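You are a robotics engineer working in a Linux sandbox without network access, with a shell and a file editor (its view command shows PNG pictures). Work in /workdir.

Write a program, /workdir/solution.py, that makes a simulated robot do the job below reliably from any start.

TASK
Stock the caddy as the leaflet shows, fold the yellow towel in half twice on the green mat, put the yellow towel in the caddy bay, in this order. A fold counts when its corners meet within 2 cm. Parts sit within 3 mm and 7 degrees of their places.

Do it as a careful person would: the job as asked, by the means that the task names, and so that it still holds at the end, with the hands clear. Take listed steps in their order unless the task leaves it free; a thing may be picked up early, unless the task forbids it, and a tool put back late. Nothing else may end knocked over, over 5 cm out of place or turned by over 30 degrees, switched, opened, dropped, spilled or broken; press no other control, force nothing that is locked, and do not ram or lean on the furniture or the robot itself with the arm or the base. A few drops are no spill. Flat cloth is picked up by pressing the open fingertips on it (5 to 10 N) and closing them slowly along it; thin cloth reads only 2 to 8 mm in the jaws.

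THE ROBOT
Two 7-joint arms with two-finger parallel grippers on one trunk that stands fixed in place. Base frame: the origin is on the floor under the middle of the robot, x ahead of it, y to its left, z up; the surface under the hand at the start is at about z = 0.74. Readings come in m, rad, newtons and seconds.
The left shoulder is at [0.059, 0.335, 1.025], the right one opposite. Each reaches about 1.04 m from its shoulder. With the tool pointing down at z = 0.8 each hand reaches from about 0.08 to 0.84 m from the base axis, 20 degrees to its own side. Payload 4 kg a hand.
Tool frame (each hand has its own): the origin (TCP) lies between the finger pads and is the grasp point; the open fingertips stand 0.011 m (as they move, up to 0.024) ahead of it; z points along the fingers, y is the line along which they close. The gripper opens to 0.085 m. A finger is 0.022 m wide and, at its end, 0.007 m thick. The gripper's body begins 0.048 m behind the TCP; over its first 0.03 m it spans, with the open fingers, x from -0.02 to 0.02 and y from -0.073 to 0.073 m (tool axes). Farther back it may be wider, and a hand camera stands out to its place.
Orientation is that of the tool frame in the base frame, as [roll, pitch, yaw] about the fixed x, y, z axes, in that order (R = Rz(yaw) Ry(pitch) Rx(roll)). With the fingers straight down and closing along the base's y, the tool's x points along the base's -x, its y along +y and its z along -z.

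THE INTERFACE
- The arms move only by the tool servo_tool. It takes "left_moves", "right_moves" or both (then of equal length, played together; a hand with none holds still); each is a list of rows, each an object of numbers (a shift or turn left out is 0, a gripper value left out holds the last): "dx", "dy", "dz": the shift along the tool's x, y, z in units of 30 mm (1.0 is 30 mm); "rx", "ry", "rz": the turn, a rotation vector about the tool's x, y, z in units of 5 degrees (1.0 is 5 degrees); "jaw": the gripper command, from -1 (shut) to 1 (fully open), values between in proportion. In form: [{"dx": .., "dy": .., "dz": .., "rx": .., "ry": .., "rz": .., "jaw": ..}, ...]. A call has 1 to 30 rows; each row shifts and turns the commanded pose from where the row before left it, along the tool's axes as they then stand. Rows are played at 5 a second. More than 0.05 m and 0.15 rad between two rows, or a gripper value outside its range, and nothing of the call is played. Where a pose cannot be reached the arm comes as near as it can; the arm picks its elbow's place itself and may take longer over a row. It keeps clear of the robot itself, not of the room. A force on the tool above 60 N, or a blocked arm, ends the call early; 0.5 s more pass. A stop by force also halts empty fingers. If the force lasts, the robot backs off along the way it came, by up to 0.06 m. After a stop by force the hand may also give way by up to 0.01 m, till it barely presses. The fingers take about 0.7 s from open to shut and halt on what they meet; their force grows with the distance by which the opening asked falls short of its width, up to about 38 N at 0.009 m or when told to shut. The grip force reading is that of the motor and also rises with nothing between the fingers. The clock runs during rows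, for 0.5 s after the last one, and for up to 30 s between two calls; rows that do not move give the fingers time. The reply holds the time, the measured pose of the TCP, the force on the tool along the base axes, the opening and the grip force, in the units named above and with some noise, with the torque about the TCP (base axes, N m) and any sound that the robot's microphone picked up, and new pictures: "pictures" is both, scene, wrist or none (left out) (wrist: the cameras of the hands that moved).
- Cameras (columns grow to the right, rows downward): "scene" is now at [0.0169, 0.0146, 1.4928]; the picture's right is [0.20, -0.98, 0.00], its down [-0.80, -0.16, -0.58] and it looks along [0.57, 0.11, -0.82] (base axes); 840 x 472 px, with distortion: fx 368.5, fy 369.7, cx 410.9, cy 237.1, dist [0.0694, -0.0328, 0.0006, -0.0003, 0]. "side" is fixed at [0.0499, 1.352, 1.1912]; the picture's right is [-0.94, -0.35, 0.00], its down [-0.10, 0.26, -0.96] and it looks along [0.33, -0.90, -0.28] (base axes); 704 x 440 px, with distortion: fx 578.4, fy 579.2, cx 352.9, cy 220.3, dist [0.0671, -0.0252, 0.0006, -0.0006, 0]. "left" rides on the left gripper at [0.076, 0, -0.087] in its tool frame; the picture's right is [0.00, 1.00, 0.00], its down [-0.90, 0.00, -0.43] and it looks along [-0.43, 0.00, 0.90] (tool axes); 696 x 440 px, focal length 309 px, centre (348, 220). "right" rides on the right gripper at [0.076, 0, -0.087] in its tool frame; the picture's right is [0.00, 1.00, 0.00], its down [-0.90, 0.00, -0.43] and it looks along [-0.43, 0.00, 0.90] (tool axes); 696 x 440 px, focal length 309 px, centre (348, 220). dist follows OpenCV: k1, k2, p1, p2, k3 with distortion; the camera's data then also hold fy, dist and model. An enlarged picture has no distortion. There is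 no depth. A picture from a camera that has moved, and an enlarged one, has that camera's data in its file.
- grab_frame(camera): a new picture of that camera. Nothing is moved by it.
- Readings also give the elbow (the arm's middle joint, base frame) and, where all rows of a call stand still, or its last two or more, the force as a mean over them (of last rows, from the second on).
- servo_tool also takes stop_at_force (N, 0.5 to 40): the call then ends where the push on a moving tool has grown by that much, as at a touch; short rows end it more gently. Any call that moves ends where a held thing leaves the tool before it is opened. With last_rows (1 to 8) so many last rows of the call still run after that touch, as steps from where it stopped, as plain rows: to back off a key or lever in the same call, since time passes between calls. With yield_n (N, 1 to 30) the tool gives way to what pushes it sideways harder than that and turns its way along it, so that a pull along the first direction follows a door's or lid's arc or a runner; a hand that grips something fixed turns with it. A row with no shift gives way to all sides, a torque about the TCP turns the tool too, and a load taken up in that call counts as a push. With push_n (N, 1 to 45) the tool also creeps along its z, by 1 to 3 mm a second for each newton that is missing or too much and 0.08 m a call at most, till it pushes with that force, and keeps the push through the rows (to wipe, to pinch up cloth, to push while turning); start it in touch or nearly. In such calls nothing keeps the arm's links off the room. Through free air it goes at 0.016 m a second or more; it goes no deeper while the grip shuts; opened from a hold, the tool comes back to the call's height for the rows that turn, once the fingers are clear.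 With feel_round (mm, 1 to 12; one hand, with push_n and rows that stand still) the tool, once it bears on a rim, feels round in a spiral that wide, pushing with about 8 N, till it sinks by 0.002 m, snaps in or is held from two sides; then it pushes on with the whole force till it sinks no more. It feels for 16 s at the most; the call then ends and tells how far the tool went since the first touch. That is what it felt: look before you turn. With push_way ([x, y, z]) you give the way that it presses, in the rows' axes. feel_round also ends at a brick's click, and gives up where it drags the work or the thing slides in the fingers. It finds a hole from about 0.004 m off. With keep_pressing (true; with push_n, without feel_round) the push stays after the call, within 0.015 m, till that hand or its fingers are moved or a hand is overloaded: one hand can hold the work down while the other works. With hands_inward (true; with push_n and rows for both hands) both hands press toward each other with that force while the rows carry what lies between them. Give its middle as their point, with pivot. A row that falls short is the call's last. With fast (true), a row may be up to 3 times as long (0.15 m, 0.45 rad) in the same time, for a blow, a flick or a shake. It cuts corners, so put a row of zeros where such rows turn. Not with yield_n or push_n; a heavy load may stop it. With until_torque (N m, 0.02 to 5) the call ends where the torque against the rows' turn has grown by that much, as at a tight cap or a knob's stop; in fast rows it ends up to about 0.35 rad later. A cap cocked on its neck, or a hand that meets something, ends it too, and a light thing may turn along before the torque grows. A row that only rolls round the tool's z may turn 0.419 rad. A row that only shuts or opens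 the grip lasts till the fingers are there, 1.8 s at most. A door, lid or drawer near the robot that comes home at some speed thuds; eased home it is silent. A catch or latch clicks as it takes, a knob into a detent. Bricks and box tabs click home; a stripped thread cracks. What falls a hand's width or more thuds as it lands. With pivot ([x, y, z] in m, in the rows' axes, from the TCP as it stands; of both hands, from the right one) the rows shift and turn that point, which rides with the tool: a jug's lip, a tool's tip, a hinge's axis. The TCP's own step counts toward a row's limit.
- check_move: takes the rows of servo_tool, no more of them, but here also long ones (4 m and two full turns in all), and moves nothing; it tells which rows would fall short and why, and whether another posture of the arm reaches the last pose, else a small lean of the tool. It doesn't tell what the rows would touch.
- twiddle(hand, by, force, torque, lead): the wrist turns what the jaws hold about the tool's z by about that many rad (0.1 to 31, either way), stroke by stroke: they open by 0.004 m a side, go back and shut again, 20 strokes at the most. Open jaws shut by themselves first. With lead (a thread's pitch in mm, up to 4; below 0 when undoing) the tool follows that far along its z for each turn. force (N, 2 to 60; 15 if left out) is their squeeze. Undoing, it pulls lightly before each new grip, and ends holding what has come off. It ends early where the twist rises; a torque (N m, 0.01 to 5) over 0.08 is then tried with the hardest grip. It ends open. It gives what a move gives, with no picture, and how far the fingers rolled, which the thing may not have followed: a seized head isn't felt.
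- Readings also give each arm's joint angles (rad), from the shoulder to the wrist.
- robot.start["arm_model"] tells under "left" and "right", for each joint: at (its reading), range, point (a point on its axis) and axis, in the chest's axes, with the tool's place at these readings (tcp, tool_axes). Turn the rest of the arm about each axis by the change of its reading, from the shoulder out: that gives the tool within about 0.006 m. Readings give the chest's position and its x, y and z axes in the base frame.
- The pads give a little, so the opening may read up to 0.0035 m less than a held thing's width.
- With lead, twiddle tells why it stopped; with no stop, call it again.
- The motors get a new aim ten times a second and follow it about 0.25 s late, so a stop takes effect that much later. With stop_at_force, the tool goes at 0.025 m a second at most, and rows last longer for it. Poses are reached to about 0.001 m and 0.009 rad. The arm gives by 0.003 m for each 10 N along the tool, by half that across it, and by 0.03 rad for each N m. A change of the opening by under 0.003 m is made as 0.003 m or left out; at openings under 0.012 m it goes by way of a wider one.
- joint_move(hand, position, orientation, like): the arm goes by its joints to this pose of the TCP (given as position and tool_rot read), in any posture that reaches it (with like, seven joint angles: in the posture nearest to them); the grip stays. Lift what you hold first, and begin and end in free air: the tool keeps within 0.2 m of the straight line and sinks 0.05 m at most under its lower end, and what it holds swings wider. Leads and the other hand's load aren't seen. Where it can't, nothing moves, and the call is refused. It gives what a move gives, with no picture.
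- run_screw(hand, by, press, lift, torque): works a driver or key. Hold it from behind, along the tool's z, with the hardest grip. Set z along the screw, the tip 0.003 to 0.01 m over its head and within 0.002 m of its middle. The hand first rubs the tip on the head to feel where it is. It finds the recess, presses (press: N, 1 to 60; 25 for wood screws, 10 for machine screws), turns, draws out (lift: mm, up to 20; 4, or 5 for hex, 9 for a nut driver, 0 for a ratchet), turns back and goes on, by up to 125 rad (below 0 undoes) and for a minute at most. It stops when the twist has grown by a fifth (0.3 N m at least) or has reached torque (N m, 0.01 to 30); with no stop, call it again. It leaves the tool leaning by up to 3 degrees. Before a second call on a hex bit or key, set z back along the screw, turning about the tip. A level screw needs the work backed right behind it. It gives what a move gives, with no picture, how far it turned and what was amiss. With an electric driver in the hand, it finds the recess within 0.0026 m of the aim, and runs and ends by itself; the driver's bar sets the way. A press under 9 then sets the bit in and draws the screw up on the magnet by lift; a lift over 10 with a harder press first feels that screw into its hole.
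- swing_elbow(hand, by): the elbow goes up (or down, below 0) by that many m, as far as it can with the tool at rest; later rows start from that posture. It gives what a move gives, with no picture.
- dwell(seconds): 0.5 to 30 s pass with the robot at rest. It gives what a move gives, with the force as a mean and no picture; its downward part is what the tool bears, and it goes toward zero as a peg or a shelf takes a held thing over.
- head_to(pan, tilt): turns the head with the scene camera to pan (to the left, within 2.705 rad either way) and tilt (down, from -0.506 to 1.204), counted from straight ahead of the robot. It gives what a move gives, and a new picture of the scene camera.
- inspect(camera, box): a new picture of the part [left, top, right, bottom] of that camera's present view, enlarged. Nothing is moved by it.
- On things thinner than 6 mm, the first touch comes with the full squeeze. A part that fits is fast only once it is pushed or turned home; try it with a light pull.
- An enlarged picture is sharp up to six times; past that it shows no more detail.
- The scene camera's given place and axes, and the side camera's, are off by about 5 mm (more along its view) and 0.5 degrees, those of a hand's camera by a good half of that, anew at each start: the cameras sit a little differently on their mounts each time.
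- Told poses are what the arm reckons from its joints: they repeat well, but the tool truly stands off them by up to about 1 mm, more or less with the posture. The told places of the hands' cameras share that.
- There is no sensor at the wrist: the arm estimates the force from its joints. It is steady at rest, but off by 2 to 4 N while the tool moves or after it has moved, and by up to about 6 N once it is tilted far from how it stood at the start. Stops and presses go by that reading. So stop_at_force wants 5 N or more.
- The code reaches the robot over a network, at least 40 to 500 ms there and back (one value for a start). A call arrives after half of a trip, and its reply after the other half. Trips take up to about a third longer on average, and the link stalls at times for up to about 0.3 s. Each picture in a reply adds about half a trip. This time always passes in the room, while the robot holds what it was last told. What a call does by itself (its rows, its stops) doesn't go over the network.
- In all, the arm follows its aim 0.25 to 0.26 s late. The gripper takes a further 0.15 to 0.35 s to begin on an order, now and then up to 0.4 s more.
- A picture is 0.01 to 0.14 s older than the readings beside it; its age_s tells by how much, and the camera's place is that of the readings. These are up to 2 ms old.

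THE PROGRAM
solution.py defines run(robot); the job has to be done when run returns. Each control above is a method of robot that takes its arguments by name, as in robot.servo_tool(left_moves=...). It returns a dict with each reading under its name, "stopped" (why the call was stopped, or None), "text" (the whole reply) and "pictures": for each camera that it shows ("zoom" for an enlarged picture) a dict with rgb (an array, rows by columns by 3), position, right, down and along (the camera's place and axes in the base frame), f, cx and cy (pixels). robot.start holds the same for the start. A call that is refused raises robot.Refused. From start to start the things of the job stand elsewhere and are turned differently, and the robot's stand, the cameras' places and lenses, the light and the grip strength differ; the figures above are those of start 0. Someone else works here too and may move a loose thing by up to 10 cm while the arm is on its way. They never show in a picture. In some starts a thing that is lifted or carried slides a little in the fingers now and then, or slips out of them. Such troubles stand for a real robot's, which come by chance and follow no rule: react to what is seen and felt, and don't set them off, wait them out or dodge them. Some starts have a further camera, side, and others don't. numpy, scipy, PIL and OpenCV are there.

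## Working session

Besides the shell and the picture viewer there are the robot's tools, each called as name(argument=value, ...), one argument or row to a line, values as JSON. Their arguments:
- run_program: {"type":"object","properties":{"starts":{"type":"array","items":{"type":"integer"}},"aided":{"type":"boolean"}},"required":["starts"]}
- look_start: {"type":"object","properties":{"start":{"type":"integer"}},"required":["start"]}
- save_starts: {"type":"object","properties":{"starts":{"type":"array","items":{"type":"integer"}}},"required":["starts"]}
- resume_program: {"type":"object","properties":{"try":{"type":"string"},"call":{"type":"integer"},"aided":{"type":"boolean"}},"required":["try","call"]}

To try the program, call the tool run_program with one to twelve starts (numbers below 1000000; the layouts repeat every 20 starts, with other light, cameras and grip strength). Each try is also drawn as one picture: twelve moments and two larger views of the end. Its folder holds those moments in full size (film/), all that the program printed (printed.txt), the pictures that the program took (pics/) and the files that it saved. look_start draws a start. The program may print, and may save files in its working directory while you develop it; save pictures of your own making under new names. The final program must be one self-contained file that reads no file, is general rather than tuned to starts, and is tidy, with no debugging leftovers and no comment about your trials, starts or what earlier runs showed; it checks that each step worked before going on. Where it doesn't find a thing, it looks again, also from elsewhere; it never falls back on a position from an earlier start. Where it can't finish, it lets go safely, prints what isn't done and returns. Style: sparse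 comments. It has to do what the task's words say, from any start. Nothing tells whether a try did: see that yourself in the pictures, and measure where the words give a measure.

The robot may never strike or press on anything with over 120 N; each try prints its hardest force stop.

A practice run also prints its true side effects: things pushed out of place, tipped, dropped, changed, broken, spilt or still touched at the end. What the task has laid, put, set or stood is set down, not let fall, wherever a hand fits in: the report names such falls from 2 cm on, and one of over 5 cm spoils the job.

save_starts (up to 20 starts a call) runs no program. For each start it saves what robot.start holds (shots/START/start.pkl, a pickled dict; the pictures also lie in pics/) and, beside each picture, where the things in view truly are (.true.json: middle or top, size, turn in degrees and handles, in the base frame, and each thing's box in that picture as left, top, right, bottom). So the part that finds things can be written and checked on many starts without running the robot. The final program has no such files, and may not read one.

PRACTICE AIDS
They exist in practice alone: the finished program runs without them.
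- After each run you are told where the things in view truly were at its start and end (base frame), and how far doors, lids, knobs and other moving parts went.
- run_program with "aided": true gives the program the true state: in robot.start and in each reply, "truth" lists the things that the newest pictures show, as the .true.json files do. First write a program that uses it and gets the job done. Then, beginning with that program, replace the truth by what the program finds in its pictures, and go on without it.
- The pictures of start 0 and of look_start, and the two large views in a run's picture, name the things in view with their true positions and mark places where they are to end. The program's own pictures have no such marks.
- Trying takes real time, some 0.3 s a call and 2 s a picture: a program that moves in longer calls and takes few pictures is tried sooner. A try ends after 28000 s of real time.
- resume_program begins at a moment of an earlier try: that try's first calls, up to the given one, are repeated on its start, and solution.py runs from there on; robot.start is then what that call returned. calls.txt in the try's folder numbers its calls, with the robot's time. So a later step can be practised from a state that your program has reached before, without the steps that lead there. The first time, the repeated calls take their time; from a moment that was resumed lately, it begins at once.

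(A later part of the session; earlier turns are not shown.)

run_program(
  starts=[100,101,102,103,104,105,106,107,108,109,110,111],
  aided=true,
)

```text
start 100: the program ran to its end; ended at 913 s after 437 calls; force stops 0; side effects: none; picture: runs/099_start100/film.png
truly, at the start (base frame, m): mix oil bottle middle [0.643, -0.261, 0.789], turned -168.0 degrees; mix oil bottle middle [0.756, -0.239, 0.789], turned 22.0 degrees; fuel stabilizer bottle middle [0.402, -0.228, 0.796], turned 96.0 degrees; grease jar middle [0.553, -0.246, 0.769], turned -61.0 degrees; plug socket middle [0.409, -0.165, 0.771], turned -177.0 degrees; long spark plug middle [0.46, -0.182, 0.787], turned 0.0 degrees; long spark plug middle [0.46, -0.23, 0.787], turned 0.0 degrees; tire gauge middle [0.46, -0.278, 0.808], turned 0.0 degrees; yellow towel middle [0.635, 0.331, 0.764], its own corners [[0.618, 0.339, 0.743], [0.616, 0.234, 0.75], [0.602, 0.24, 0.759], [0.692, 0.39, 0.743]], 24% lying open; green mat top [0.6, 0.335, 0.742], turned -90.0 degrees; caddy bay top [0.519, -0.01, 0.744], turned -90.0 degrees; tractor caddy middle [0.575, -0.01, 0.757], turned -90.0 degrees; leaflet middle [0.94, -0.102, 0.873], turned -86.0 degrees
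truly, at the end (base frame, m): mix oil bottle middle [0.643, -0.261, 0.789], turned -168.0 degrees; mix oil bottle middle [0.756, -0.239, 0.789], turned 22.0 degrees; fuel stabilizer bottle middle [0.402, -0.228, 0.796], turned 96.0 degrees; grease jar middle [0.553, -0.246, 0.769], turned -61.0 degrees; plug socket middle [0.409, -0.165, 0.771], turned -177.0 degrees; long spark plug middle [0.46, -0.182, 0.787], turned 0.0 degrees; long spark plug middle [0.46, -0.23, 0.787], turned 0.0 degrees; tire gauge middle [0.46, -0.278, 0.808], turned 0.0 degrees; yellow towel middle [0.512, -0.016, 0.75], its own corners [[0.562, 0.057, 0.745], [0.56, 0.059, 0.746], [0.586, 0.075, 0.745], [0.584, 0.062, 0.757]], 28% lying open; green mat top [0.6, 0.335, 0.742], turned -90.0 degrees; caddy bay top [0.519, -0.01, 0.744], turned -90.0 degrees; tractor caddy middle [0.575, -0.01, 0.757], turned -90.0 degrees; leaflet middle [0.94, -0.102, 0.873], turned -86.0 degrees
Done: the caddy is stocked and the folded towel lies in its bay.

start 101: the program ran to its end; ended at 826 s after 346 calls; force stops 0; side effects: none; picture: runs/099_start101/film.png
truly, at the start (base frame, m): mix oil bottle middle [0.461, -0.372, 0.789], turned 104.0 degrees; mix oil bottle middle [0.66, -0.434, 0.789], turned -148.0 degrees; fuel stabilizer bottle middle [0.813, -0.373, 0.796], turned 88.0 degrees; grease jar middle [0.526, -0.448, 0.769], turned 173.0 degrees; plug socket middle [0.464, -0.263, 0.771], turned 51.0 degrees; long spark plug middle [0.51, -0.282, 0.787], turned 0.0 degrees; long spark plug middle [0.51, -0.33, 0.787], turned 0.0 degrees; tire gauge middle [0.51, -0.378, 0.808], turned 0.0 degrees; yellow towel middle [0.638, 0.208, 0.764], its own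 corners [[0.62, 0.221, 0.743], [0.601, 0.114, 0.764], [0.568, 0.138, 0.773], [0.711, 0.263, 0.743]], 24% lying open; green mat top [0.65, 0.235, 0.742], turned -90.0 degrees; caddy bay top [0.569, -0.11, 0.744], turned -90.0 degrees; tractor caddy middle [0.625, -0.11, 0.757], turned -90.0 degrees
truly, at the end (base frame, m): mix oil bottle middle [0.461, -0.372, 0.789], turned 104.0 degrees; mix oil bottle middle [0.66, -0.434, 0.789], turned -148.0 degrees; fuel stabilizer bottle middle [0.813, -0.373, 0.796], turned 88.0 degrees; grease jar middle [0.526, -0.448, 0.769], turned 173.0 degrees; plug socket middle [0.464, -0.263, 0.771], turned 51.0 degrees; long spark plug middle [0.51, -0.282, 0.787], turned 0.0 degrees; long spark plug middle [0.51, -0.33, 0.787], turned 0.0 degrees; tire gauge middle [0.51, -0.378, 0.808], turned 0.0 degrees; yellow towel middle [0.729, 0.29, 0.75], its own corners [[0.68, 0.288, 0.748], [0.65, 0.416, 0.755], [0.588, 0.215, 0.75], [0.787, 0.112, 0.748]], 50% lying open; green mat top [0.65, 0.235, 0.742], turned -90.0 degrees; caddy bay top [0.569, -0.11, 0.744], turned -90.0 degrees; tractor caddy middle [0.625, -0.11, 0.757], turned -90.0 degrees
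Done: the caddy is stocked and the folded towel lies in its bay.

start 102: the program ran to its end; ended at 356 s after 185 calls; force stops 0; side effects: none; picture: runs/099_start102/film.png
truly, at the start (base frame, m): mix oil bottle middle [0.653, -0.395, 0.789], turned 4.0 degrees; mix oil bottle middle [0.807, -0.191, 0.789], turned 58.0 degrees; fuel stabilizer bottle middle [0.624, -0.325, 0.796], turned 168.0 degrees; grease jar middle [0.693, -0.293, 0.769], turned 135.0 degrees; plug socket middle [0.507, -0.323, 0.771], turned -20.0 degrees; long spark plug middle [0.46, -0.282, 0.787], turned 0.0 degrees; long spark plug middle [0.46, -0.33, 0.787], turned 0.0 degrees; tire gauge middle [0.46, -0.378, 0.808], turned 0.0 degrees; yellow towel middle [0.576, 0.245, 0.768], its own corners [[0.554, 0.264, 0.743], [0.529, 0.163, 0.757], [0.51, 0.177, 0.762], [0.645, 0.297, 0.743]], 19% lying open; caddy bay top [0.519, -0.11, 0.744], turned -90.0 degrees; tractor caddy middle [0.575, -0.11, 0.757], turned -90.0 degrees
truly, at the end (base frame, m): mix oil bottle middle [0.653, -0.395, 0.789], turned 4.0 degrees; mix oil bottle middle [0.807, -0.191, 0.789], turned 58.0 degrees; fuel stabilizer bottle middle [0.624, -0.325, 0.796], turned 168.0 degrees; grease jar middle [0.693, -0.293, 0.769], turned 135.0 degrees; plug socket middle [0.507, -0.323, 0.771], turned -20.0 degrees; long spark plug middle [0.46, -0.282, 0.787], turned 0.0 degrees; long spark plug middle [0.46, -0.33, 0.787], turned 0.0 degrees; tire gauge middle [0.46, -0.378, 0.808], turned 0.0 degrees; yellow towel middle [0.65, 0.291, 0.752], its own corners [[0.673, 0.398, 0.743], [0.59, 0.234, 0.743], [0.508, 0.173, 0.749], [0.678, 0.204, 0.749]], 38% lying open; green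 mat top [0.6, 0.235, 0.742], turned -90.0 degrees; caddy bay top [0.519, -0.11, 0.744], turned -90.0 degrees; tractor caddy middle [0.575, -0.11, 0.757], turned -90.0 degrees; starter pawl box middle [0.5, 0.6, 0.75], turned 7.0 degrees; leaflet middle [0.95, -0.163, 0.873], turned -88.0 degrees
Not done: folding the towel and putting it in the bay, the last check (the towel would not fold).

start 103: the program ran to its end; ended at 820 s after 394 calls; force stops 0; side effects: none; picture: runs/099_start103/film.png
truly, at the start (base frame, m): mix oil bottle middle [0.481, -0.371, 0.789], turned 1.0 degrees; mix oil bottle middle [0.593, -0.341, 0.789], turned -35.0 degrees; fuel stabilizer bottle middle [0.368, -0.379, 0.796], turned -148.0 degrees; grease jar middle [0.669, -0.241, 0.769], turned -125.0 degrees; plug socket middle [0.524, -0.264, 0.771], turned 54.0 degrees; long spark plug middle [0.36, -0.232, 0.787], turned 0.0 degrees; long spark plug middle [0.36, -0.28, 0.787], turned 0.0 degrees; tire gauge middle [0.36, -0.328, 0.808], turned 0.0 degrees; yellow towel middle [0.514, 0.247, 0.762], its own corners [[0.49, 0.266, 0.743], [0.498, 0.161, 0.782], [0.457, 0.155, 0.785], [0.597, 0.281, 0.743]], 25% lying open; green mat top [0.5, 0.285, 0.742], turned -90.0 degrees; caddy bay top [0.419, -0.06, 0.744], turned -90.0 degrees; tractor caddy middle [0.475, -0.06, 0.757], turned -90.0 degrees; leaflet middle [0.847, -0.141, 0.873], turned -88.0 degrees
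truly, at the end (base frame, m): mix oil bottle middle [0.481, -0.371, 0.789], turned 1.0 degrees; mix oil bottle middle [0.593, -0.341, 0.789], turned -35.0 degrees; fuel stabilizer bottle middle [0.368, -0.379, 0.796], turned -148.0 degrees; grease jar middle [0.669, -0.241, 0.769], turned -125.0 degrees; plug socket middle [0.524, -0.264, 0.771], turned 54.0 degrees; long spark plug middle [0.36, -0.232, 0.787], turned 0.0 degrees; long spark plug middle [0.36, -0.28, 0.787], turned 0.0 degrees; tire gauge middle [0.36, -0.328, 0.808], turned 0.0 degrees; yellow towel middle [0.476, 0.288, 0.744], its own corners [[0.613, 0.447, 0.757], [0.38, 0.443, 0.762], [0.381, 0.124, 0.749], [0.617, 0.127, 0.745]], 89% lying open; green mat top [0.5, 0.285, 0.742], turned -90.0 degrees; caddy bay top [0.419, -0.06, 0.744], turned -90.0 degrees; tractor caddy middle [0.475, -0.06, 0.757], turned -90.0 degrees
Done: the caddy is stocked and the folded towel lies in its bay.

start 104: the program ran to its end; ended at 822 s after 393 calls; force stops 0; side effects: none; picture: runs/099_start104/film.png
truly, at the start (base frame, m): mix oil bottle middle [0.617, -0.389, 0.789], turned 90.0 degrees; mix oil bottle middle [0.659, -0.239, 0.789], turned -87.0 degrees; fuel stabilizer bottle middle [0.513, -0.258, 0.796], turned -172.0 degrees; grease jar middle [0.514, -0.319, 0.769], turned -75.0 degrees; plug socket middle [0.605, -0.235, 0.771], turned 163.0 degrees; long spark plug middle [0.41, -0.232, 0.787], turned 0.0 degrees; long spark plug middle [0.41, -0.28, 0.787], turned 0.0 degrees; tire gauge middle [0.41, -0.328, 0.808], turned 0.0 degrees; yellow towel middle [0.576, 0.344, 0.768], its own corners [[0.552, 0.361, 0.743], [0.539, 0.26, 0.747], [0.533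, 0.268, 0.769], [0.636, 0.412, 0.743]], 20% lying open; green mat top [0.55, 0.285, 0.742], turned -90.0 degrees; caddy bay top [0.469, -0.06, 0.744], turned -90.0 degrees; tractor caddy middle [0.525, -0.06, 0.757], turned -90.0 degrees
truly, at the end (base frame, m): mix oil bottle middle [0.617, -0.389, 0.789], turned 90.0 degrees; mix oil bottle middle [0.659, -0.239, 0.789], turned -87.0 degrees; fuel stabilizer bottle middle [0.513, -0.258, 0.796], turned -172.0 degrees; grease jar middle [0.514, -0.319, 0.769], turned -75.0 degrees; plug socket middle [0.605, -0.235, 0.771], turned 163.0 degrees; long spark plug middle [0.41, -0.232, 0.787], turned 0.0 degrees; long spark plug middle [0.41, -0.28, 0.787], turned 0.0 degrees; tire gauge middle [0.41, -0.328, 0.808], turned 0.0 degrees; yellow towel middle [0.66, 0.277, 0.748], its own corners [[0.66, 0.205, 0.745], [0.625, 0.237, 0.743], [0.559, 0.196, 0.743], [0.56, 0.233, 0.757]], 30% lying open; green mat top [0.55, 0.285, 0.742], turned -90.0 degrees; caddy bay top [0.469, -0.06, 0.744], turned -90.0 degrees; tractor caddy middle [0.525, -0.06, 0.757], turned -90.0 degrees
Done: the caddy is stocked and the folded towel lies in its bay.

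start 105: the program ran to its end; ended at 816 s after 349 calls; force stops 0; side effects: none; picture: runs/099_start105/film.png
truly, at the start (base frame, m): mix oil bottle middle [0.64, -0.379, 0.789], turned -80.0 degrees; mix oil bottle middle [0.653, -0.511, 0.789], turned 44.0 degrees; fuel stabilizer bottle middle [0.559, -0.399, 0.796], turned 5.0 degrees; grease jar middle [0.352, -0.54, 0.769], turned -150.0 degrees; plug socket middle [0.421, -0.457, 0.771], turned 124.0 degrees; long spark plug middle [0.36, -0.382, 0.787], turned 0.0 degrees; long spark plug middle [0.36, -0.43, 0.787], turned 0.0 degrees; tire gauge middle [0.36, -0.478, 0.808], turned 0.0 degrees; yellow towel middle [0.468, 0.172, 0.764], its own corners [[0.45, 0.198, 0.743], [0.419, 0.076, 0.778], [0.403, 0.109, 0.769], [0.565, 0.205, 0.743]], 26% lying open; green mat top [0.5, 0.135, 0.742], turned -90.0 degrees; caddy bay top [0.419, -0.21, 0.744], turned -90.0 degrees; tractor caddy middle [0.475, -0.21, 0.757], turned -90.0 degrees
truly, at the end (base frame, m): mix oil bottle middle [0.64, -0.379, 0.789], turned -80.0 degrees; mix oil bottle middle [0.653, -0.511, 0.789], turned 44.0 degrees; fuel stabilizer bottle middle [0.559, -0.399, 0.796], turned 5.0 degrees; grease jar middle [0.352, -0.54, 0.769], turned -150.0 degrees; plug socket middle [0.421, -0.457, 0.771], turned 124.0 degrees; long spark plug middle [0.36, -0.382, 0.787], turned 0.0 degrees; long spark plug middle [0.36, -0.43, 0.787], turned 0.0 degrees; tire gauge middle [0.36, -0.478, 0.808], turned 0.0 degrees; yellow towel middle [0.515, 0.126, 0.744], its own corners [[0.375, -0.045, 0.743], [0.659, -0.024, 0.758], [0.659, 0.293, 0.744], [0.376, 0.269, 0.76]], 98% lying open; green mat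 top [0.5, 0.135, 0.742], turned -90.0 degrees; caddy bay top [0.419, -0.21, 0.744], turned -90.0 degrees; tractor caddy middle [0.475, -0.21, 0.757], turned -90.0 degrees
Done: the caddy is stocked and the folded towel lies in its bay.

start 106: the program ran to its end; ended at 818 s after 367 calls; force stops 0; side effects: none; picture: runs/099_start106/film.png
truly, at the start (base frame, m): mix oil bottle middle [0.484, -0.225, 0.789], turned 4.0 degrees; mix oil bottle middle [0.43, -0.312, 0.789], turned -73.0 degrees; fuel stabilizer bottle middle [0.51, -0.312, 0.796], turned -76.0 degrees; grease jar middle [0.656, -0.226, 0.769], turned 61.0 degrees; plug socket middle [0.626, -0.304, 0.771], turned 137.0 degrees; long spark plug middle [0.36, -0.232, 0.787], turned 0.0 degrees; long spark plug middle [0.36, -0.28, 0.787], turned 0.0 degrees; tire gauge middle [0.36, -0.328, 0.808], turned 0.0 degrees; yellow towel middle [0.538, 0.258, 0.764], its own corners [[0.508, 0.277, 0.743], [0.517, 0.155, 0.777], [0.472, 0.218, 0.779], [0.624, 0.315, 0.743]], 24% lying open; green mat top [0.5, 0.285, 0.742], turned -90.0 degrees; caddy bay top [0.419, -0.06, 0.744], turned -90.0 degrees; tractor caddy middle [0.475, -0.06, 0.757], turned -90.0 degrees; leaflet middle [0.829, -0.175, 0.873], turned -82.0 degrees
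truly, at the end (base frame, m): mix oil bottle middle [0.484, -0.225, 0.789], turned 4.0 degrees; mix oil bottle middle [0.43, -0.312, 0.789], turned -73.0 degrees; fuel stabilizer bottle middle [0.51, -0.312, 0.796], turned -76.0 degrees; grease jar middle [0.656, -0.226, 0.769], turned 61.0 degrees; plug socket middle [0.626, -0.304, 0.771], turned 137.0 degrees; long spark plug middle [0.36, -0.232, 0.787], turned 0.0 degrees; long spark plug middle [0.36, -0.28, 0.787], turned 0.0 degrees; tire gauge middle [0.36, -0.328, 0.808], turned 0.0 degrees; yellow towel middle [0.457, 0.245, 0.744], its own corners [[0.558, 0.06, 0.741], [0.284, 0.129, 0.748], [0.343, 0.423, 0.75], [0.629, 0.377, 0.743]], 97% lying open; green mat top [0.5, 0.285, 0.742], turned -90.0 degrees; caddy bay top [0.418, -0.065, 0.744], turned -89.0 degrees; tractor caddy middle [0.474, -0.064, 0.757], turned -89.0 degrees; leaflet middle [0.829, -0.175, 0.873], turned -82.0 degrees
Done: the caddy is stocked and the folded towel lies in its bay.

start 107: the program ran to its end; ended at 824 s after 367 calls; force stops 0; side effects: none; picture: runs/099_start107/film.png
truly, at the start (base frame, m): mix oil bottle middle [0.442, -0.336, 0.789], turned -63.0 degrees; mix oil bottle middle [0.577, -0.187, 0.789], turned -118.0 degrees; fuel stabilizer bottle middle [0.526, -0.339, 0.796], turned -91.0 degrees; grease jar middle [0.51, -0.232, 0.769], turned -170.0 degrees; plug socket middle [0.308, -0.17, 0.771], turned 0.0 degrees; long spark plug middle [0.36, -0.182, 0.787], turned 0.0 degrees; long spark plug middle [0.36, -0.23, 0.787], turned 0.0 degrees; tire gauge middle [0.36, -0.278, 0.808], turned 0.0 degrees; yellow towel middle [0.53, 0.277, 0.76], its own corners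 [[0.533, 0.291, 0.743], [0.453, 0.226, 0.746], [0.455, 0.21, 0.757], [0.662, 0.313, 0.744]], 28% lying open; green mat top [0.5, 0.335, 0.742], turned -90.0 degrees; caddy bay top [0.419, -0.01, 0.744], turned -90.0 degrees; tractor caddy middle [0.475, -0.01, 0.757], turned -90.0 degrees; leaflet middle [0.828, -0.079, 0.873], turned -98.0 degrees
truly, at the end (base frame, m): mix oil bottle middle [0.442, -0.336, 0.789], turned -63.0 degrees; mix oil bottle middle [0.577, -0.187, 0.789], turned -118.0 degrees; fuel stabilizer bottle middle [0.526, -0.339, 0.796], turned -91.0 degrees; grease jar middle [0.51, -0.232, 0.769], turned -170.0 degrees; plug socket middle [0.308, -0.17, 0.771], turned 0.0 degrees; long spark plug middle [0.36, -0.182, 0.787], turned 0.0 degrees; long spark plug middle [0.36, -0.23, 0.787], turned 0.0 degrees; tire gauge middle [0.36, -0.278, 0.808], turned 0.0 degrees; yellow towel middle [0.543, 0.32, 0.745], its own corners [[0.389, 0.472, 0.743], [0.68, 0.47, 0.747], [0.704, 0.198, 0.743], [0.42, 0.191, 0.744]], 88% lying open; green mat top [0.5, 0.335, 0.742], turned -90.0 degrees; caddy bay top [0.419, -0.01, 0.744], turned -90.0 degrees; tractor caddy middle [0.475, -0.01, 0.757], turned -90.0 degrees; leaflet middle [0.828, -0.079, 0.873], turned -98.0 degrees
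Done: the caddy is stocked and the folded towel lies in its bay.

start 108: the program ran to its end; ended at 868 s after 385 calls; force stops 0; side effects: none; picture: runs/099_start108/film.png
truly, at the start (base frame, m): mix oil bottle middle [0.571, -0.223, 0.789], turned -146.0 degrees; mix oil bottle middle [0.35, -0.217, 0.789], turned -45.0 degrees; fuel stabilizer bottle middle [0.486, -0.24, 0.796], turned 133.0 degrees; grease jar middle [0.667, -0.335, 0.769], turned 144.0 degrees; plug socket middle [0.485, -0.39, 0.771], turned 5.0 degrees; long spark plug middle [0.41, -0.232, 0.787], turned 0.0 degrees; long spark plug middle [0.41, -0.28, 0.787], turned 0.0 degrees; tire gauge middle [0.41, -0.328, 0.808], turned 0.0 degrees; yellow towel middle [0.613, 0.236, 0.763], its own corners [[0.589, 0.254, 0.743], [0.564, 0.139, 0.768], [0.552, 0.18, 0.773], [0.699, 0.285, 0.743]], 24% lying open; green mat top [0.55, 0.285, 0.742], turned -90.0 degrees; caddy bay top [0.469, -0.06, 0.744], turned -90.0 degrees; tractor caddy middle [0.525, -0.06, 0.757], turned -90.0 degrees
truly, at the end (base frame, m): mix oil bottle middle [0.571, -0.223, 0.789], turned -146.0 degrees; mix oil bottle middle [0.35, -0.217, 0.789], turned -45.0 degrees; fuel stabilizer bottle middle [0.486, -0.24, 0.796], turned 133.0 degrees; grease jar middle [0.667, -0.335, 0.769], turned 144.0 degrees; plug socket middle [0.485, -0.39, 0.771], turned 5.0 degrees; long spark plug middle [0.41, -0.232, 0.787], turned 0.0 degrees; long spark plug middle [0.41, -0.28, 0.787], turned 0.0 degrees; tire gauge middle [0.41, -0.328, 0.808], turned 0.0 degrees; yellow towel middle [0.486, 0.295, 0.749], its own corners [[0.424, 0.449, 0.756], [0.428, 0.426, 0.761], [0.438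, 0.11, 0.753], [0.634, 0.24, 0.747]], 51% lying open; green mat top [0.55, 0.285, 0.742], turned -90.0 degrees; caddy bay top [0.469, -0.06, 0.744], turned -90.0 degrees; tractor caddy middle [0.525, -0.06, 0.757], turned -90.0 degrees
Done: the caddy is stocked and the folded towel lies in its bay.

start 109: the program ran to its end; ended at 917 s after 444 calls; force stops 0; side effects: none; picture: runs/099_start109/film.png
truly, at the start (base frame, m): mix oil bottle middle [0.531, -0.394, 0.789], turned 168.0 degrees; mix oil bottle middle [0.429, -0.384, 0.789], turned -172.0 degrees; fuel stabilizer bottle middle [0.611, -0.5, 0.796], turned 11.0 degrees; grease jar middle [0.677, -0.365, 0.769], turned -105.0 degrees; plug socket middle [0.35, -0.535, 0.771], turned -89.0 degrees; long spark plug middle [0.36, -0.382, 0.787], turned 0.0 degrees; long spark plug middle [0.36, -0.43, 0.787], turned 0.0 degrees; tire gauge middle [0.36, -0.478, 0.808], turned 0.0 degrees; yellow towel middle [0.54, 0.152, 0.762], its own corners [[0.523, 0.165, 0.743], [0.498, 0.055, 0.775], [0.495, 0.052, 0.782], [0.634, 0.212, 0.743]], 27% lying open; green mat top [0.5, 0.135, 0.742], turned -90.0 degrees; caddy bay top [0.419, -0.21, 0.744], turned -90.0 degrees; tractor caddy middle [0.475, -0.21, 0.757], turned -90.0 degrees
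truly, at the end (base frame, m): mix oil bottle middle [0.531, -0.394, 0.789], turned 168.0 degrees; mix oil bottle middle [0.429, -0.384, 0.789], turned -172.0 degrees; fuel stabilizer bottle middle [0.611, -0.5, 0.796], turned 11.0 degrees; grease jar middle [0.677, -0.365, 0.769], turned -105.0 degrees; plug socket middle [0.35, -0.535, 0.771], turned -89.0 degrees; long spark plug middle [0.36, -0.382, 0.787], turned 0.0 degrees; long spark plug middle [0.36, -0.43, 0.787], turned 0.0 degrees; tire gauge middle [0.36, -0.478, 0.808], turned 0.0 degrees; yellow towel middle [0.506, 0.162, 0.751], its own corners [[0.535, 0.131, 0.75], [0.386, -0.009, 0.743], [0.498, 0.183, 0.743], [0.63, 0.323, 0.743]], 70% lying open; green mat top [0.5, 0.135, 0.742], turned -90.0 degrees; caddy bay top [0.419, -0.21, 0.744], turned -90.0 degrees; tractor caddy middle [0.475, -0.21, 0.757], turned -90.0 degrees; leaflet middle [0.83, -0.298, 0.873], turned -93.0 degrees
Done: the caddy is stocked and the folded towel lies in its bay.

start 110: the program ran to its end; ended at 928 s after 421 calls; force stops 0; side effects: none; picture: runs/099_start110/film.png
truly, at the start (base frame, m): mix oil bottle middle [0.46, -0.238, 0.789], turned -170.0 degrees; mix oil bottle middle [0.539, -0.357, 0.789], turned 48.0 degrees; fuel stabilizer bottle middle [0.474, -0.36, 0.796], turned -10.0 degrees; grease jar middle [0.371, -0.373, 0.769], turned 135.0 degrees; plug socket middle [0.271, -0.398, 0.771], turned -79.0 degrees; long spark plug middle [0.31, -0.232, 0.787], turned 0.0 degrees; long spark plug middle [0.31, -0.28, 0.787], turned 0.0 degrees; tire gauge middle [0.31, -0.328, 0.808], turned 0.0 degrees; yellow towel middle [0.5, 0.298, 0.766], its own corners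 [[0.487, 0.302, 0.743], [0.51, 0.2, 0.781], [0.452, 0.229, 0.75], [0.556, 0.335, 0.743]], 20% lying open; green mat top [0.45, 0.285, 0.742], turned -90.0 degrees; caddy bay top [0.369, -0.06, 0.744], turned -90.0 degrees; tractor caddy middle [0.425, -0.06, 0.757], turned -90.0 degrees; leaflet middle [0.789, -0.165, 0.873], turned -93.0 degrees
truly, at the end (base frame, m): mix oil bottle middle [0.46, -0.238, 0.789], turned -170.0 degrees; mix oil bottle middle [0.539, -0.357, 0.789], turned 48.0 degrees; fuel stabilizer bottle middle [0.474, -0.36, 0.796], turned -10.0 degrees; grease jar middle [0.371, -0.373, 0.769], turned 135.0 degrees; plug socket middle [0.271, -0.398, 0.771], turned -79.0 degrees; long spark plug middle [0.31, -0.232, 0.787], turned 0.0 degrees; long spark plug middle [0.31, -0.28, 0.787], turned 0.0 degrees; tire gauge middle [0.31, -0.328, 0.808], turned 0.0 degrees; yellow towel middle [0.51, 0.445, 0.752], its own corners [[0.55, 0.343, 0.755], [0.493, 0.484, 0.743], [0.462, 0.519, 0.743], [0.531, 0.361, 0.752]], 24% lying open; green mat top [0.45, 0.285, 0.742], turned -90.0 degrees; caddy bay top [0.369, -0.06, 0.744], turned -90.0 degrees; tractor caddy middle [0.425, -0.06, 0.757], turned -90.0 degrees; leaflet middle [0.789, -0.165, 0.873], turned -93.0 degrees
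Done: the caddy is stocked and the folded towel lies in its bay.

start 111: the program ran to its end; ended at 804 s after 362 calls; force stops 0; side effects: none; picture: runs/099_start111/film.png
truly, at the start (base frame, m): mix oil bottle middle [0.43, -0.413, 0.789], turned -91.0 degrees; mix oil bottle middle [0.627, -0.289, 0.789], turned 109.0 degrees; fuel stabilizer bottle middle [0.312, -0.324, 0.796], turned -90.0 degrees; grease jar middle [0.463, -0.35, 0.769], turned -178.0 degrees; plug socket middle [0.561, -0.346, 0.771], turned -46.0 degrees; long spark plug middle [0.36, -0.282, 0.787], turned 0.0 degrees; long spark plug middle [0.36, -0.33, 0.787], turned 0.0 degrees; tire gauge middle [0.36, -0.378, 0.808], turned 0.0 degrees; yellow towel middle [0.484, 0.249, 0.763], its own corners [[0.473, 0.273, 0.743], [0.4, 0.192, 0.754], [0.422, 0.182, 0.775], [0.602, 0.299, 0.743]], 26% lying open; green mat top [0.5, 0.235, 0.742], turned -90.0 degrees; caddy bay top [0.419, -0.11, 0.744], turned -90.0 degrees; tractor caddy middle [0.475, -0.11, 0.757], turned -90.0 degrees; leaflet middle [0.799, -0.227, 0.873], turned -92.0 degrees
truly, at the end (base frame, m): mix oil bottle middle [0.43, -0.413, 0.789], turned -91.0 degrees; mix oil bottle middle [0.627, -0.289, 0.789], turned 109.0 degrees; fuel stabilizer bottle middle [0.312, -0.324, 0.796], turned -90.0 degrees; grease jar middle [0.463, -0.35, 0.769], turned -178.0 degrees; plug socket middle [0.561, -0.346, 0.771], turned -46.0 degrees; long spark plug middle [0.36, -0.282, 0.787], turned 0.0 degrees; long spark plug middle [0.36, -0.33, 0.787], turned 0.0 degrees; tire gauge middle [0.36, -0.378, 0.808], turned 0.0 degrees; yellow towel middle [0.469, 0.179, 0.744], its own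 corners [[0.305, 0.32, 0.744], [0.323, 0.051, 0.76], [0.626, 0.036, 0.743], [0.623, 0.325, 0.756]], 95% lying open; green mat top [0.5, 0.235, 0.742], turned -90.0 degrees; caddy bay top [0.419, -0.11, 0.744], turned -90.0 degrees; tractor caddy middle [0.475, -0.11, 0.757], turned -90.0 degrees; leaflet middle [0.799, -0.227, 0.873], turned -92.0 degrees
Done: the caddy is stocked and the folded towel lies in its bay.
```

```bash
cd /workdir && for s in 100 101 102 103 104 105 106 107 108 109 110 111; do echo "#### $s $(head -1 runs/099_start$s/log.txt | cut -c1-200)"; grep -E "^V |gaps (fold1|both|fold2|in bay)|pinched line|VERDICT|widths|square|scatter|halves|NO GRIPS" runs/099_start$s/log.txt | cut -c1-150; done
```

```text
#### 100 V 7 {'right': 'hem', 'bare': 0.014, 'bite': 0.008, 'inset': 0.007, 'shift': 0.008, 'graze': 0.12, 'sink': 0.035, 'sweep': 0.0, 'over': 0.001}
V 7 {'right': 'hem', 'bare': 0.014, 'bite': 0.008, 'inset': 0.007, 'shift': 0.008, 'graze': 0.12, 'sink': 0.035, 'sweep': 0.0, 'over': 0.001}
   pinched line [0.0024, 0.0024]
   gaps fold1 [((3, 2), [2, -3, 3]), ((0, 1), [-29, 16, 9])]
   scatter 29 top [-29, -2] tips 2 tip [-7, -2]
   pinched line [0.0024, 0.0045]
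   gaps fold1 [((2, 3), [-6, -8, 8]), ((1, 0), [-4, -8, 2])]
   scatter 12 top [-3, 0] tips 10 tip [-21, 2]
   pinched line [0.0027, 0.0024]
   gaps fold1 [((2, 3), [-6, -6, 14]), ((1, 0), [-4, -6, 9])]
   scatter 4 top [-2, -3] tips 2 tip [-16, 0]
   scatter 5 top [-1, -4] tips 2 tip [-6, -3]
   scatter 13 top [-7, 0] tips 9 tip [-11, -1]
   scatter 4 top [1, -4] tips 2 tip [-7, -2]
   pinched line [0.0024]
   gaps both [((2, 3), [-1, -15, 15]), ((1, 0), [-5, 9, 10])]
   halves true [-146, -137, 132, 147]
   halves left cam [-165, -15]
   widths [0.0024, 0.0024]
   gaps fold2 max 48 xy 48 [[-2, -11, 1], [0, 0, 1], [11, 35, 1], [-1, 30, 15]]
   square [166, 181] flare 6 excess 4 near 9
   scatter 9 top [-9, 1] tips 2 tip [-3, -4]
   gaps in bay max 31 xy 31 [[-2, 2, 3], [0, 0, 4], [16, 26, 3], [3, 24, 15]]
   square [164, 178] flare -1 excess -6 near 6
   scatter 8 top [-6, -2] tips 2 tip [-2, 0]
VERDICT True 913.1
#### 101 V 14 {'right': 'pinch', 'bare': 0.014, 'bite': 0.008, 'inset': 0.016, 'shift': 0.008, 'graze': 0.12, 'sink': 0.035, 'sweep': 0.0, 'over': 0.001}
V 14 {'right': 'pinch', 'bare': 0.014, 'bite': 0.008, 'inset': 0.016, 'shift': 0.008, 'graze': 0.12, 'sink': 0.035, 'sweep': 0.0, 'over': 0.001}
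   pinched line [0.003, 0.003]
   gaps fold1 [((1, 0), [-5, 1, 13]), ((2, 3), [-10, 18, 18])]
   scatter 29 top [3, -28] tips 2 tip [-11, -2]
   pinched line [0.003, 0.0022]
   gaps fold1 [((2, 3), [-1, -9, 2]), ((1, 0), [-1, 0, 18])]
   scatter 3 top [-2, -1] tips 0 tip [-8, 1]
   scatter 5 top [0, -5] tips 2 tip [-7, 0]
   pinched line [0.0022, 0.0059]
   gaps both [((2, 3), [-3, -11, 3]), ((1, 0), [-1, 8, 17])]
   halves true [-144, -137, 141, 152]
   halves left cam [18, 155]
   widths [0.0022, 0.003]
   gaps fold2 max 24 xy 24 [[1, 3, 1], [0, 0, 2], [6, 23, 5], [0, 17, 10]]
   square [169, 177] flare 18 excess 0 near 5
   scatter 5 top [-3, -4] tips 2 tip [-3, -2]
#### 102 V 4 {'right': 'hem', 'bare': 0.014, 'bite': 0.008, 'inset': 0.007, 'shift': 0.008, 'graze': 0.12, 'sink': 0.035, 'sweep': 0.0, 'over': 0.001}
V 4 {'right': 'hem', 'bare': 0.014, 'bite': 0.008, 'inset': 0.007, 'shift': 0.008, 'graze': 0.12, 'sink': 0.035, 'sweep': 0.0, 'over': 0.001}
#### 103 V 4 {'right': 'hem', 'bare': 0.014, 'bite': 0.008, 'inset': 0.007, 'shift': 0.008, 'graze': 0.12, 'sink': 0.035, 'sweep': 0.0, 'over': 0.001}
V 4 {'right': 'hem', 'bare': 0.014, 'bite': 0.008, 'inset': 0.007, 'shift': 0.008, 'graze': 0.12, 'sink': 0.035, 'sweep': 0.0, 'over': 0.001}
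   pinched line [0.0028, 0.0024]
   gaps fold1 [((0, 3), [-18, -7, 0]), ((2, 1), [-3, 5, 15])]
   scatter 7 top [3, -4] tips 6 tip [-7, -1]
   scatter 4 top [0, -3] tips 4 tip [-6, -1]
   pinched line [0.0021]
   gaps both [((0, 3), [-18, -4, 1]), ((2, 1), [-7, 9, 14])]
   halves true [-133, -124, 125, 129]
   halves left cam [17, 156]
   widths [0.0021, 0.0021]
   gaps fold2 max 38 xy 37 [[3, -16, 1], [0, 0, 7], [7, -36, 15], [23, -18, 7]]
   square [160, 170] flare 13 excess 5 near -2
   scatter 37 top [0, -10] tips 33 tip [2, -20]
   pinched line [0.0024, 0.0035]
   gaps fold1 [((0, 1), [-33, 2, 6]), ((3, 2), [3, 6, 9])]
   scatter 7 top [-5, -1] tips 6 tip [-6, -1]
   scatter 30 top [-25, -18] tips 2 tip [-5, -9]
#### 104 V 15 {'right': 'pinch', 'bare': 0.014, 'bite': 0.008, 'inset': 0.007, 'shift': 0.008, 'graze': 0.12, 'sink': 0.035, 'sweep': 0.0, 'over': 0.001}
V 15 {'right': 'pinch', 'bare': 0.014, 'bite': 0.008, 'inset': 0.007, 'shift': 0.008, 'graze': 0.12, 'sink': 0.035, 'sweep': 0.0, 'over': 0.001}
   pinched line [0.0027, 0.0023]
   gaps fold1 [((0, 1), [-16, -6, 15]), ((3, 2), [-3, 0, 7])]
   scatter 4 top [-2, -1] tips 4 tip [-7, 0]
   scatter 9 top [-8, -3] tips 2 tip [-8, -3]
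   pinched line [0.0, 0.0027]
   gaps both [((0, 1), [-7, -29, 17]), ((3, 2), [-1, 9, 3])]
   halves true [-161, -151, 133, 162]
   halves left cam [17, 161]
   scatter 8 top [0, -8] tips 2 tip [-18, -3]
   scatter 13 top [-3, -13] tips 2 tip [-10, -2]
   pinched line [0.0016, 0.0039]
   gaps both [((0, 1), [-17, -13, 13]), ((3, 2), [10, 26, 10])]
   halves true [-157, -131, 150, 163]
   halves left cam [-164, -16]
   widths [0.0016, 0.0035]
   gaps fold2 [((2, 1), [23, -29, 12]), ((0, 3), [-49, -18, 1])]
   pinched line [0.0023, 0.0027]
   gaps fold1 [((1, 0), [14, 2, 4]), ((2, 3), [-12, 3, 15])]
   scatter 8 top [-8, 0] tips 2 tip [-5, -1]
   scatter 6 top [-5, -1] tips 2 tip [-3, -1]
   pinched line [0.0023, 0.0062]
   gaps both [((1, 0), [14, 2, 4]), ((2, 3), [-12, 8, 13])]
   halves true [-146, -138, 143, 145]
   halves left cam [-164, -16]
   widths [0.0023, 0.0016]
   gaps fold2 max 39 xy 38 [[1, -13, 1], [0, 0, 6], [-2, -38, 15], [9, -24, 20]]
   square [178, 180] flare 22 excess -4 near 9
   scatter 42 top [-1, -33] tips 19 tip [-3, -13]
#### 105 V 9 {'right': 'pinch', 'bare': 0.014, 'bite': 0.008, 'inset': 0.007, 'shift': 0.008, 'graze': 0.12, 'sink': 0.035, 'sweep': 0.0, 'over': 0.001}
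V 9 {'right': 'pinch', 'bare': 0.014, 'bite': 0.008, 'inset': 0.007, 'shift': 0.008, 'graze': 0.12, 'sink': 0.035, 'sweep': 0.0, 'over': 0.001}
   pinched line [0.0027, 0.0036]
   gaps fold1 [((2, 3), [1, -4, 0]), ((0, 1), [2, 4, 0])]
   scatter 6 top [0, 0] tips 6 tip [-7, -3]
   scatter 8 top [3, -6] tips 6 tip [-12, -3]
   pinched line [0.0032, 0.004]
   gaps both [((3, 2), [-4, 16, 1]), ((0, 1), [3, 0, 0])]
   halves true [-135, -135, 149, 165]
   halves left cam [17, 162]
   widths [0.0032, 0.004]
   gaps fold2 max 30 xy 30 [[-1, -1, 1], [0, 0, 2], [29, 3, 4], [17, 3, 1]]
   square [157, 186] flare 0 excess 10 near 12
   scatter 11 top [-8, -7] tips 2 tip [1, -6]
#### 106 V 7 {'right': 'hem', 'bare': 0.014, 'bite': 0.008, 'inset': 0.007, 'shift': 0.008, 'graze': 0.12, 'sink': 0.035, 'sweep': 0.0, 'over': 0.001}
V 7 {'right': 'hem', 'bare': 0.014, 'bite': 0.008, 'inset': 0.007, 'shift': 0.008, 'graze': 0.12, 'sink': 0.035, 'sweep': 0.0, 'over': 0.001}
   pinched line [0.0028, 0.0025]
   gaps fold1 [((1, 0), [0, 8, 7]), ((2, 3), [-16, 15, 10])]
   scatter 12 top [-12, 1] tips 2 tip [-8, -2]
   scatter 2 top [0, 0] tips 2 tip [-14, 0]
   pinched line [0.0025]
   gaps both [((1, 0), [0, 7, 5]), ((2, 3), [-18, 19, 9])]
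   halves true [-150, -131, 138, 144]
   halves left cam [17, 150]
   widths [0.0025, 0.002]
   gaps fold2 max 70 xy 68 [[-27, -7, 1], [0, 0, 2], [5, -26, 12], [36, -33, 16]]
   square [164, 190] flare 20 excess 19 near -12
   scatter 58 top [-2, -17] tips 50 tip [-14, -34]
#### 107 V 17 {'right': 'pinch', 'bare': 0.014, 'bite': 0.008, 'inset': 0.016, 'shift': 0.008, 'graze': 0.12, 'sink': 0.035, 'sweep': 0.0, 'over': 0.001}
V 17 {'right': 'pinch', 'bare': 0.014, 'bite': 0.008, 'inset': 0.016, 'shift': 0.008, 'graze': 0.12, 'sink': 0.035, 'sweep': 0.0, 'over': 0.001}
   pinched line [0.0024, 0.002]
   gaps fold1 [((3, 2), [1, -4, 7]), ((0, 1), [2, 4, 11])]
   scatter 4 top [-4, 1] tips 2 tip [-1, -2]
   scatter 6 top [-1, -1] tips 6 tip [-6, -5]
   pinched line [0.0024, 0.002]
   gaps both [((3, 2), [8, -17, 4]), ((0, 1), [8, 24, 13])]
   halves true [-165, -141, 142, 160]
   halves left cam [16, 165]
   widths [0.0024, 0.002]
   gaps fold2 [((1, 2), [-4, 12, 1]), ((0, 3), [7, -60, 4])]
   pinched line [0.0024, 0.002]
   gaps fold1 [((2, 1), [10, -10, 5]), ((3, 0), [-3, -12, 3])]
   scatter 11 top [1, -11] tips 2 tip [-5, -1]
   scatter 21 top [-21, -1] tips 18 tip [-15, -16]
#### 108 V 0 {'right': 'pinch', 'bare': 0.014, 'bite': 0.008, 'inset': 0.007, 'shift': 0.008, 'graze': 0.12, 'sink': 0.035, 'sweep': 0.0, 'over': 0.001}
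V 0 {'right': 'pinch', 'bare': 0.014, 'bite': 0.008, 'inset': 0.007, 'shift': 0.008, 'graze': 0.12, 'sink': 0.035, 'sweep': 0.0, 'over': 0.001}
   pinched line [0.0019, 0.0025]
   gaps fold1 [((0, 1), [-3, -7, 17]), ((3, 2), [0, -11, 10])]
   scatter 8 top [0, 0] tips 8 tip [-12, 0]
   scatter 3 top [0, -2] tips 2 tip [-11, -2]
   pinched line [0.0, 0.0031]
   gaps both [((0, 1), [13, -31, 12]), ((3, 2), [-2, -6, 9])]
   halves true [-149, -143, 137, 168]
   halves left cam [16, 161]
   scatter 9 top [-1, 0] tips 8 tip [-9, 1]
   scatter 33 top [-3, -17] tips 33 tip [-20, -4]
#### 109 V 18 {'right': 'pinch', 'bare': 0.014, 'bite': 0.008, 'inset': 0.007, 'shift': 0.008, 'graze': 0.12, 'sink': 0.035, 'sweep': 0.0, 'over': 0.001}
V 18 {'right': 'pinch', 'bare': 0.014, 'bite': 0.008, 'inset': 0.007, 'shift': 0.008, 'graze': 0.12, 'sink': 0.035, 'sweep': 0.0, 'over': 0.001}
   pinched line [0.0021, 0.0025]
   gaps fold1 [((2, 1), [-4, -6, 14]), ((3, 0), [-8, -6, 16])]
   scatter 13 top [0, -3] tips 13 tip [-7, 4]
   scatter 4 top [0, -4] tips 2 tip [-11, -1]
   scatter 14 top [-3, 0] tips 12 tip [-7, 5]
   pinched line [0.0025, 0.0025]
   gaps fold1 [((2, 1), [-2, -3, 11]), ((3, 0), [-6, -1, 15])]
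   scatter 8 top [0, -2] tips 8 tip [-8, 3]
   scatter 4 top [0, -2] tips 4 tip [-6, -1]
   scatter 6 top [0, -2] tips 6 tip [-4, 1]
   scatter 2 top [0, -2] tips 2 tip [-3, -2]
   pinched line [0.0011, 0.0044]
   gaps both [((2, 1), [6, -24, 10]), ((3, 0), [-13, 4, 12])]
   halves true [-146, -143, 122, 146]
   halves left cam [17, 147]
   pinched line [0.0021, 0.0025]
   gaps fold1 [((2, 3), [3, -7, 7]), ((1, 0), [-2, -5, 8])]
   scatter 3 top [0, -3] tips 2 tip [-13, 2]
   scatter 8 top [-1, -2] tips 8 tip [-9, -2]
   scatter 7 top [-2, -2] tips 7 tip [-8, 1]
   scatter 7 top [2, -5] tips 7 tip [-5, -3]
   pinched line [0.0032, 0.0015]
   gaps both [((2, 3), [5, -20, 1]), ((1, 0), [5, 16, 2])]
   halves true [-148, -132, 128, 148]
   halves left cam [16, 154]
   widths [0.0032, 0.0015]
   gaps fold2 max 29 xy 29 [[-24, 17, 1], [0, 0, 1], [4, 22, 1], [-13, 25, 6]]
   square [161, 183] flare 15 excess 14 near 2
   scatter 19 top [-10, 0] tips 19 tip [-3, -7]
#### 110 V 8 {'right': 'pinch', 'bare': 0.014, 'bite': 0.008, 'inset': 0.016, 'shift': 0.008, 'graze': 0.12, 'sink': 0.035, 'sweep': 0.0, 'over': 0.001}
V 8 {'right': 'pinch', 'bare': 0.014, 'bite': 0.008, 'inset': 0.016, 'shift': 0.008, 'graze': 0.12, 'sink': 0.035, 'sweep': 0.0, 'over': 0.001}
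   pinched line [0.0024, 0.0024]
   gaps fold1 [((3, 0), [4, 13, 5]), ((2, 1), [-6, 6, 15])]
   scatter 6 top [-1, -1] tips 6 tip [-7, -2]
   scatter 4 top [-3, -3] tips 2 tip [-8, -1]
   pinched line [0.0016, 0.002]
   gaps both [((3, 0), [13, -8, 4]), ((2, 1), [-4, 15, 15])]
   halves true [-147, -132, 131, 139]
   halves left cam [17, 145]
   widths [0.0016, 0.002]
   gaps fold2 [((1, 0), [22, -4, 15]), ((2, 3), [38, -130, 5])]
   pinched line [0.0024, 0.0024]
   gaps fold1 [((2, 1), [2, -4, 5]), ((3, 0), [-13, 0, 19])]
   scatter 13 top [-2, 0] tips 11 tip [-16, 3]
   scatter 7 top [0, -1] tips 7 tip [-4, -2]
   pinched line [0.0024, 0.004]
   gaps both [((2, 1), [0, -5, 9]), ((3, 0), [-14, 0, 18])]
   halves true [-130, -130, 130, 136]
   halves left cam [17, 137]
   widths [0.0024, 0.0032]
   gaps fold2 max 26 xy 17 [[3, -14, 1], [0, 0, 17], [13, -3, 19], [16, -6, 22]]
   square [157, 173] flare 6 excess -2 near 0
   scatter 6 top [0, -1] tips 6 tip [-4, -1]
   square [150, 162] flare -7 excess -14 near -64
   scatter 71 top [-3, 3] tips 71 tip [-5, -7]
#### 111 V 4 {'right': 'hem', 'bare': 0.014, 'bite': 0.008, 'inset': 0.007, 'shift': 0.008, 'graze': 0.12, 'sink': 0.035, 'sweep': 0.0, 'over': 0.001}
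V 4 {'right': 'hem', 'bare': 0.014, 'bite': 0.008, 'inset': 0.007, 'shift': 0.008, 'graze': 0.12, 'sink': 0.035, 'sweep': 0.0, 'over': 0.001}
   pinched line [0.0025, 0.0027]
   gaps fold1 [((1, 0), [3, 2, 1]), ((2, 3), [2, 2, 1])]
   scatter 6 top [2, -4] tips 4 tip [-7, -2]
   scatter 5 top [1, -5] tips 2 tip [-8, -4]
   pinched line [0.0027]
   gaps both [((1, 0), [1, 0, 1]), ((2, 3), [-1, 9, 2])]
   halves true [-150, -141, 148, 148]
   halves left cam [16, 162]
   widths [0.0027, 0.002]
   gaps fold2 max 57 xy 57 [[-29, -21, 7], [0, 0, 1], [11, -1, 1], [25, -4, 3]]
   square [152, 183] flare 6 excess 12 near 7
   scatter 11 top [-8, 5] tips 10 tip [-5, -12]
```

```bash
cd /workdir && ls -ltr --time-style=+%H:%M exp | awk '{print $6, $5, $7}' | tr '\n' ';' ; echo; ls -ltr --time-style=+%H:%M tmp/*.py | awk '{print $6, $5, $7}' | tr '\n' ';'; echo; ls *.md *.txt 2>/dev/null; nproc; uptime
```

```text
  ;18:34 727 e1.py;18:38 1064 e2.py;18:43 1038 e3.py;19:02 1530 e4.py;19:20 7566 e5.py;19:30 6000 t5.py;19:30 1393 e6.py;19:37 2126 e7.py;19:48 11470 t8.py;20:02 4668 e9.py;20:02 7318 t9.py;20:12 1331 t10.py;20:12 551 e10.py;20:16 806 e11.py;20:22 2949 t11.py;20:22 3916 e12.py;20:53 261 r1.py;21:36 1638 u1.py;21:44 1910 u2.py;21:53 3552 prim.py;21:53 1034 u3.py;22:06 2063 u4.py;22:13 1924 u5.py;22:24 1479 u6.py;22:28 1951 u7.py;22:34 1980 u8.py;22:41 318 u9.py;23:02 755 v1.py;23:06 432 v2.py;23:43 2329 v3.py;23:53 1630 v4.py;00:00 2700 v5.py;00:06 2731 v6.py;00:10 2789 v7.py;00:21 3867 carry.py;00:21 215 v8.py;00:28 853 r3.py;00:50 746 res.py;00:50 1147 w1.py;01:13 2209 w2.py;01:27 2190 w3.py;01:52 2221 i1.py;01:55 1356 i2.py;02:00 1101 i3.py;02:13 724 i4.py;02:27 1408 i5.py;03:01 670 p2.py;03:06 841 p1.py;03:42 1268 q1.py;03:53 1365 q2.py;04:03 929 q3.py;05:11 353 s1.py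;05:22 1245 res2.py;06:06 1826 s2.py;06:15 2746 s3.py;06:38 109 s4.py;08:26 3319 g1.py;09:09 556 points.json;09:09 571 s5.py;09:15 586 r2.py;09:29 2103 s6.py;09:50 2043 r4.py;10:28 744 x1.py;10:36 1009 y1.py;10:45 228 y2.py;11:22 2181 z1.py;11:31 1634 z2.py;11:38 495 z3.py;11:45 8969 dbg.py;11:51 1259 a9.py;
19:17 1241 tmp/t1.py;20:33 865 tmp/t2.py;20:34 2381 tmp/fake.py;20:41 1442 tmp/t3.py;20:43 424 tmp/t4.py;20:43 1661 tmp/t5.py;20:45 1617 tmp/p1.py;20:50 1150 tmp/p2.py;20:50 756 tmp/p3.py;21:02 28632 tmp/lib.py;21:02 381 tmp/c1.py;21:05 2726 tmp/fake2.py;22:41 20668 tmp/towel_old.py;04:03 1030 tmp/_v.py;04:06 622 tmp/big.py;04:08 1587 tmp/t_lacks.py;05:12 1693 tmp/g1.py;05:20 1525 tmp/ds.py;05:20 1544 tmp/d1.py;05:22 2859 tmp/fake3.py;06:04 1072 tmp/d2.py;06:12 474 tmp/mo.py;06:22 1588 tmp/e1.py;06:23 2738 tmp/e2.py;06:24 889 tmp/n1.py;06:51 441 tmp/shadow.py;07:18 919 tmp/t10.py;08:27 3499 tmp/fake5.py;08:51 882 tmp/p4.py;10:17 1379 tmp/g2.py;10:22 1990 tmp/sv.py;10:24 762 tmp/sv2.py;10:36 326 tmp/mt.py;10:45 3309 tmp/fake4.py;11:38 41228 tmp/towel_095.py;11:38 1406 tmp/_x.py;11:45 2298 tmp/fallen.py;11:49 904 tmp/fallen2.py;
2
 12:27:27 up 18:06,  0 users,  load average: 0.00, 0.06, 0.10
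```

```bash
cd /workdir && tail -30 runs/099_start102/log.txt | cut -c1-220; ls runs/099_start102 | head -50 | tr '\n' ' '
```

```text
   best 0.160 (array([1., 0.]), np.False_)
      > 326.1 right hand out of reach, approached as far as the arm can: row 8 (row 8: joint 1 at its end (1 is at the shoulder); short by 0.041 m and 0.07 rad)
NOT THERE
=== 36 330.2 folds 0 area 0.41 box [176, 348] short [1, 30, 11, 14] stray 27 0.38 [[673, 398, 743], [590, 234, 743], [508, 173, 749], [678, 204, 749]]
   best 0.152 (array([1., 0.]), np.False_)
      > 333.5 right hand out of reach, approached as far as the arm can: row 8 (row 8: joint 1 at its end (1 is at the shoulder); short by 0.039 m and 0.07 rad)
NOT THERE
=== 37 336.7 folds 0 area 0.41 box [176, 348] short [0, 30, 11, 15] stray 27 0.38 [[673, 398, 743], [590, 234, 743], [508, 173, 749], [678, 204, 749]]
   best 0.210 (array([1., 0.]), np.False_)
      > 340.0 right hand out of reach, approached as far as the arm can: row 8 (row 8: joint 1 at its end (1 is at the shoulder); short by 0.041 m and 0.07 rad)
NOT THERE
=== 38 343.4 folds 0 area 0.41 box [176, 347] short [1, 31, 11, 14] stray 28 0.38 [[673, 398, 743], [590, 234, 743], [508, 173, 749], [678, 204, 749]]
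   best 0.190 (array([1., 0.]), np.False_)
      > 346.6 right hand out of reach, approached as far as the arm can: row 8 (row 8: joint 1 at its end (1 is at the shoulder); short by 0.041 m and 0.07 rad)
NOT THERE
=== 39 350.1 folds 0 area 0.41 box [176, 347] short [1, 31, 11, 14] stray 28 0.38 [[673, 398, 743], [590, 234, 743], [508, 173, 749], [678, 204, 749]]
   best 0.181 (array([1., 0.]), np.False_)
      > 353.4 right hand out of reach, approached as far as the arm can: row 8 (row 8: joint 1 at its end (1 is at the shoulder); short by 0.041 m and 0.07 rad)
NOT THERE
UNFINISHED the towel would not fold
TRUE mix oil bott 3 [-49, -195] 0.74 0 
TRUE mix oil bott 3 [105, 9] 0.74 0 
TRUE fuel stabili 7 [-17, -133] 0.74 0 
TRUE grease jar 3 [-9, -93] 0.74 0 
TRUE plug socket 7 [-134, -131] 0.74 0 
TRUE long spark p 7 [-181, -90] 0.744 0 0.0
TRUE long spark p 7 [-181, -138] 0.744 0 0.0
TRUE tire gauge 7 [-181, -186] 0.744 0 
TRUE starter pawl 4 [-141, 632] 0.74 0 
TRUE leaflet 2 [248, -15] 0.74 0 
calls.txt film film.png it00.jpg it01.jpg it02.jpg it03.jpg it04.jpg it05.jpg it06.jpg it07.jpg it08.jpg it09.jpg it10.jpg it11.jpg it12.jpg it13.jpg it14.jpg it15.jpg it16.jpg it17.jpg it18.jpg it19.jpg it20.jpg it21.jpg it22.jpg it23.jpg it24.jpg it25.jpg it26.jpg it27.jpg it28.jpg it29.jpg it30.jpg it31.jpg it32.jpg it33.jpg it34.jpg it35.jpg it36.jpg it37.jpg it38.jpg it39.jpg log.txt pics printed.txt solution.py 
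```

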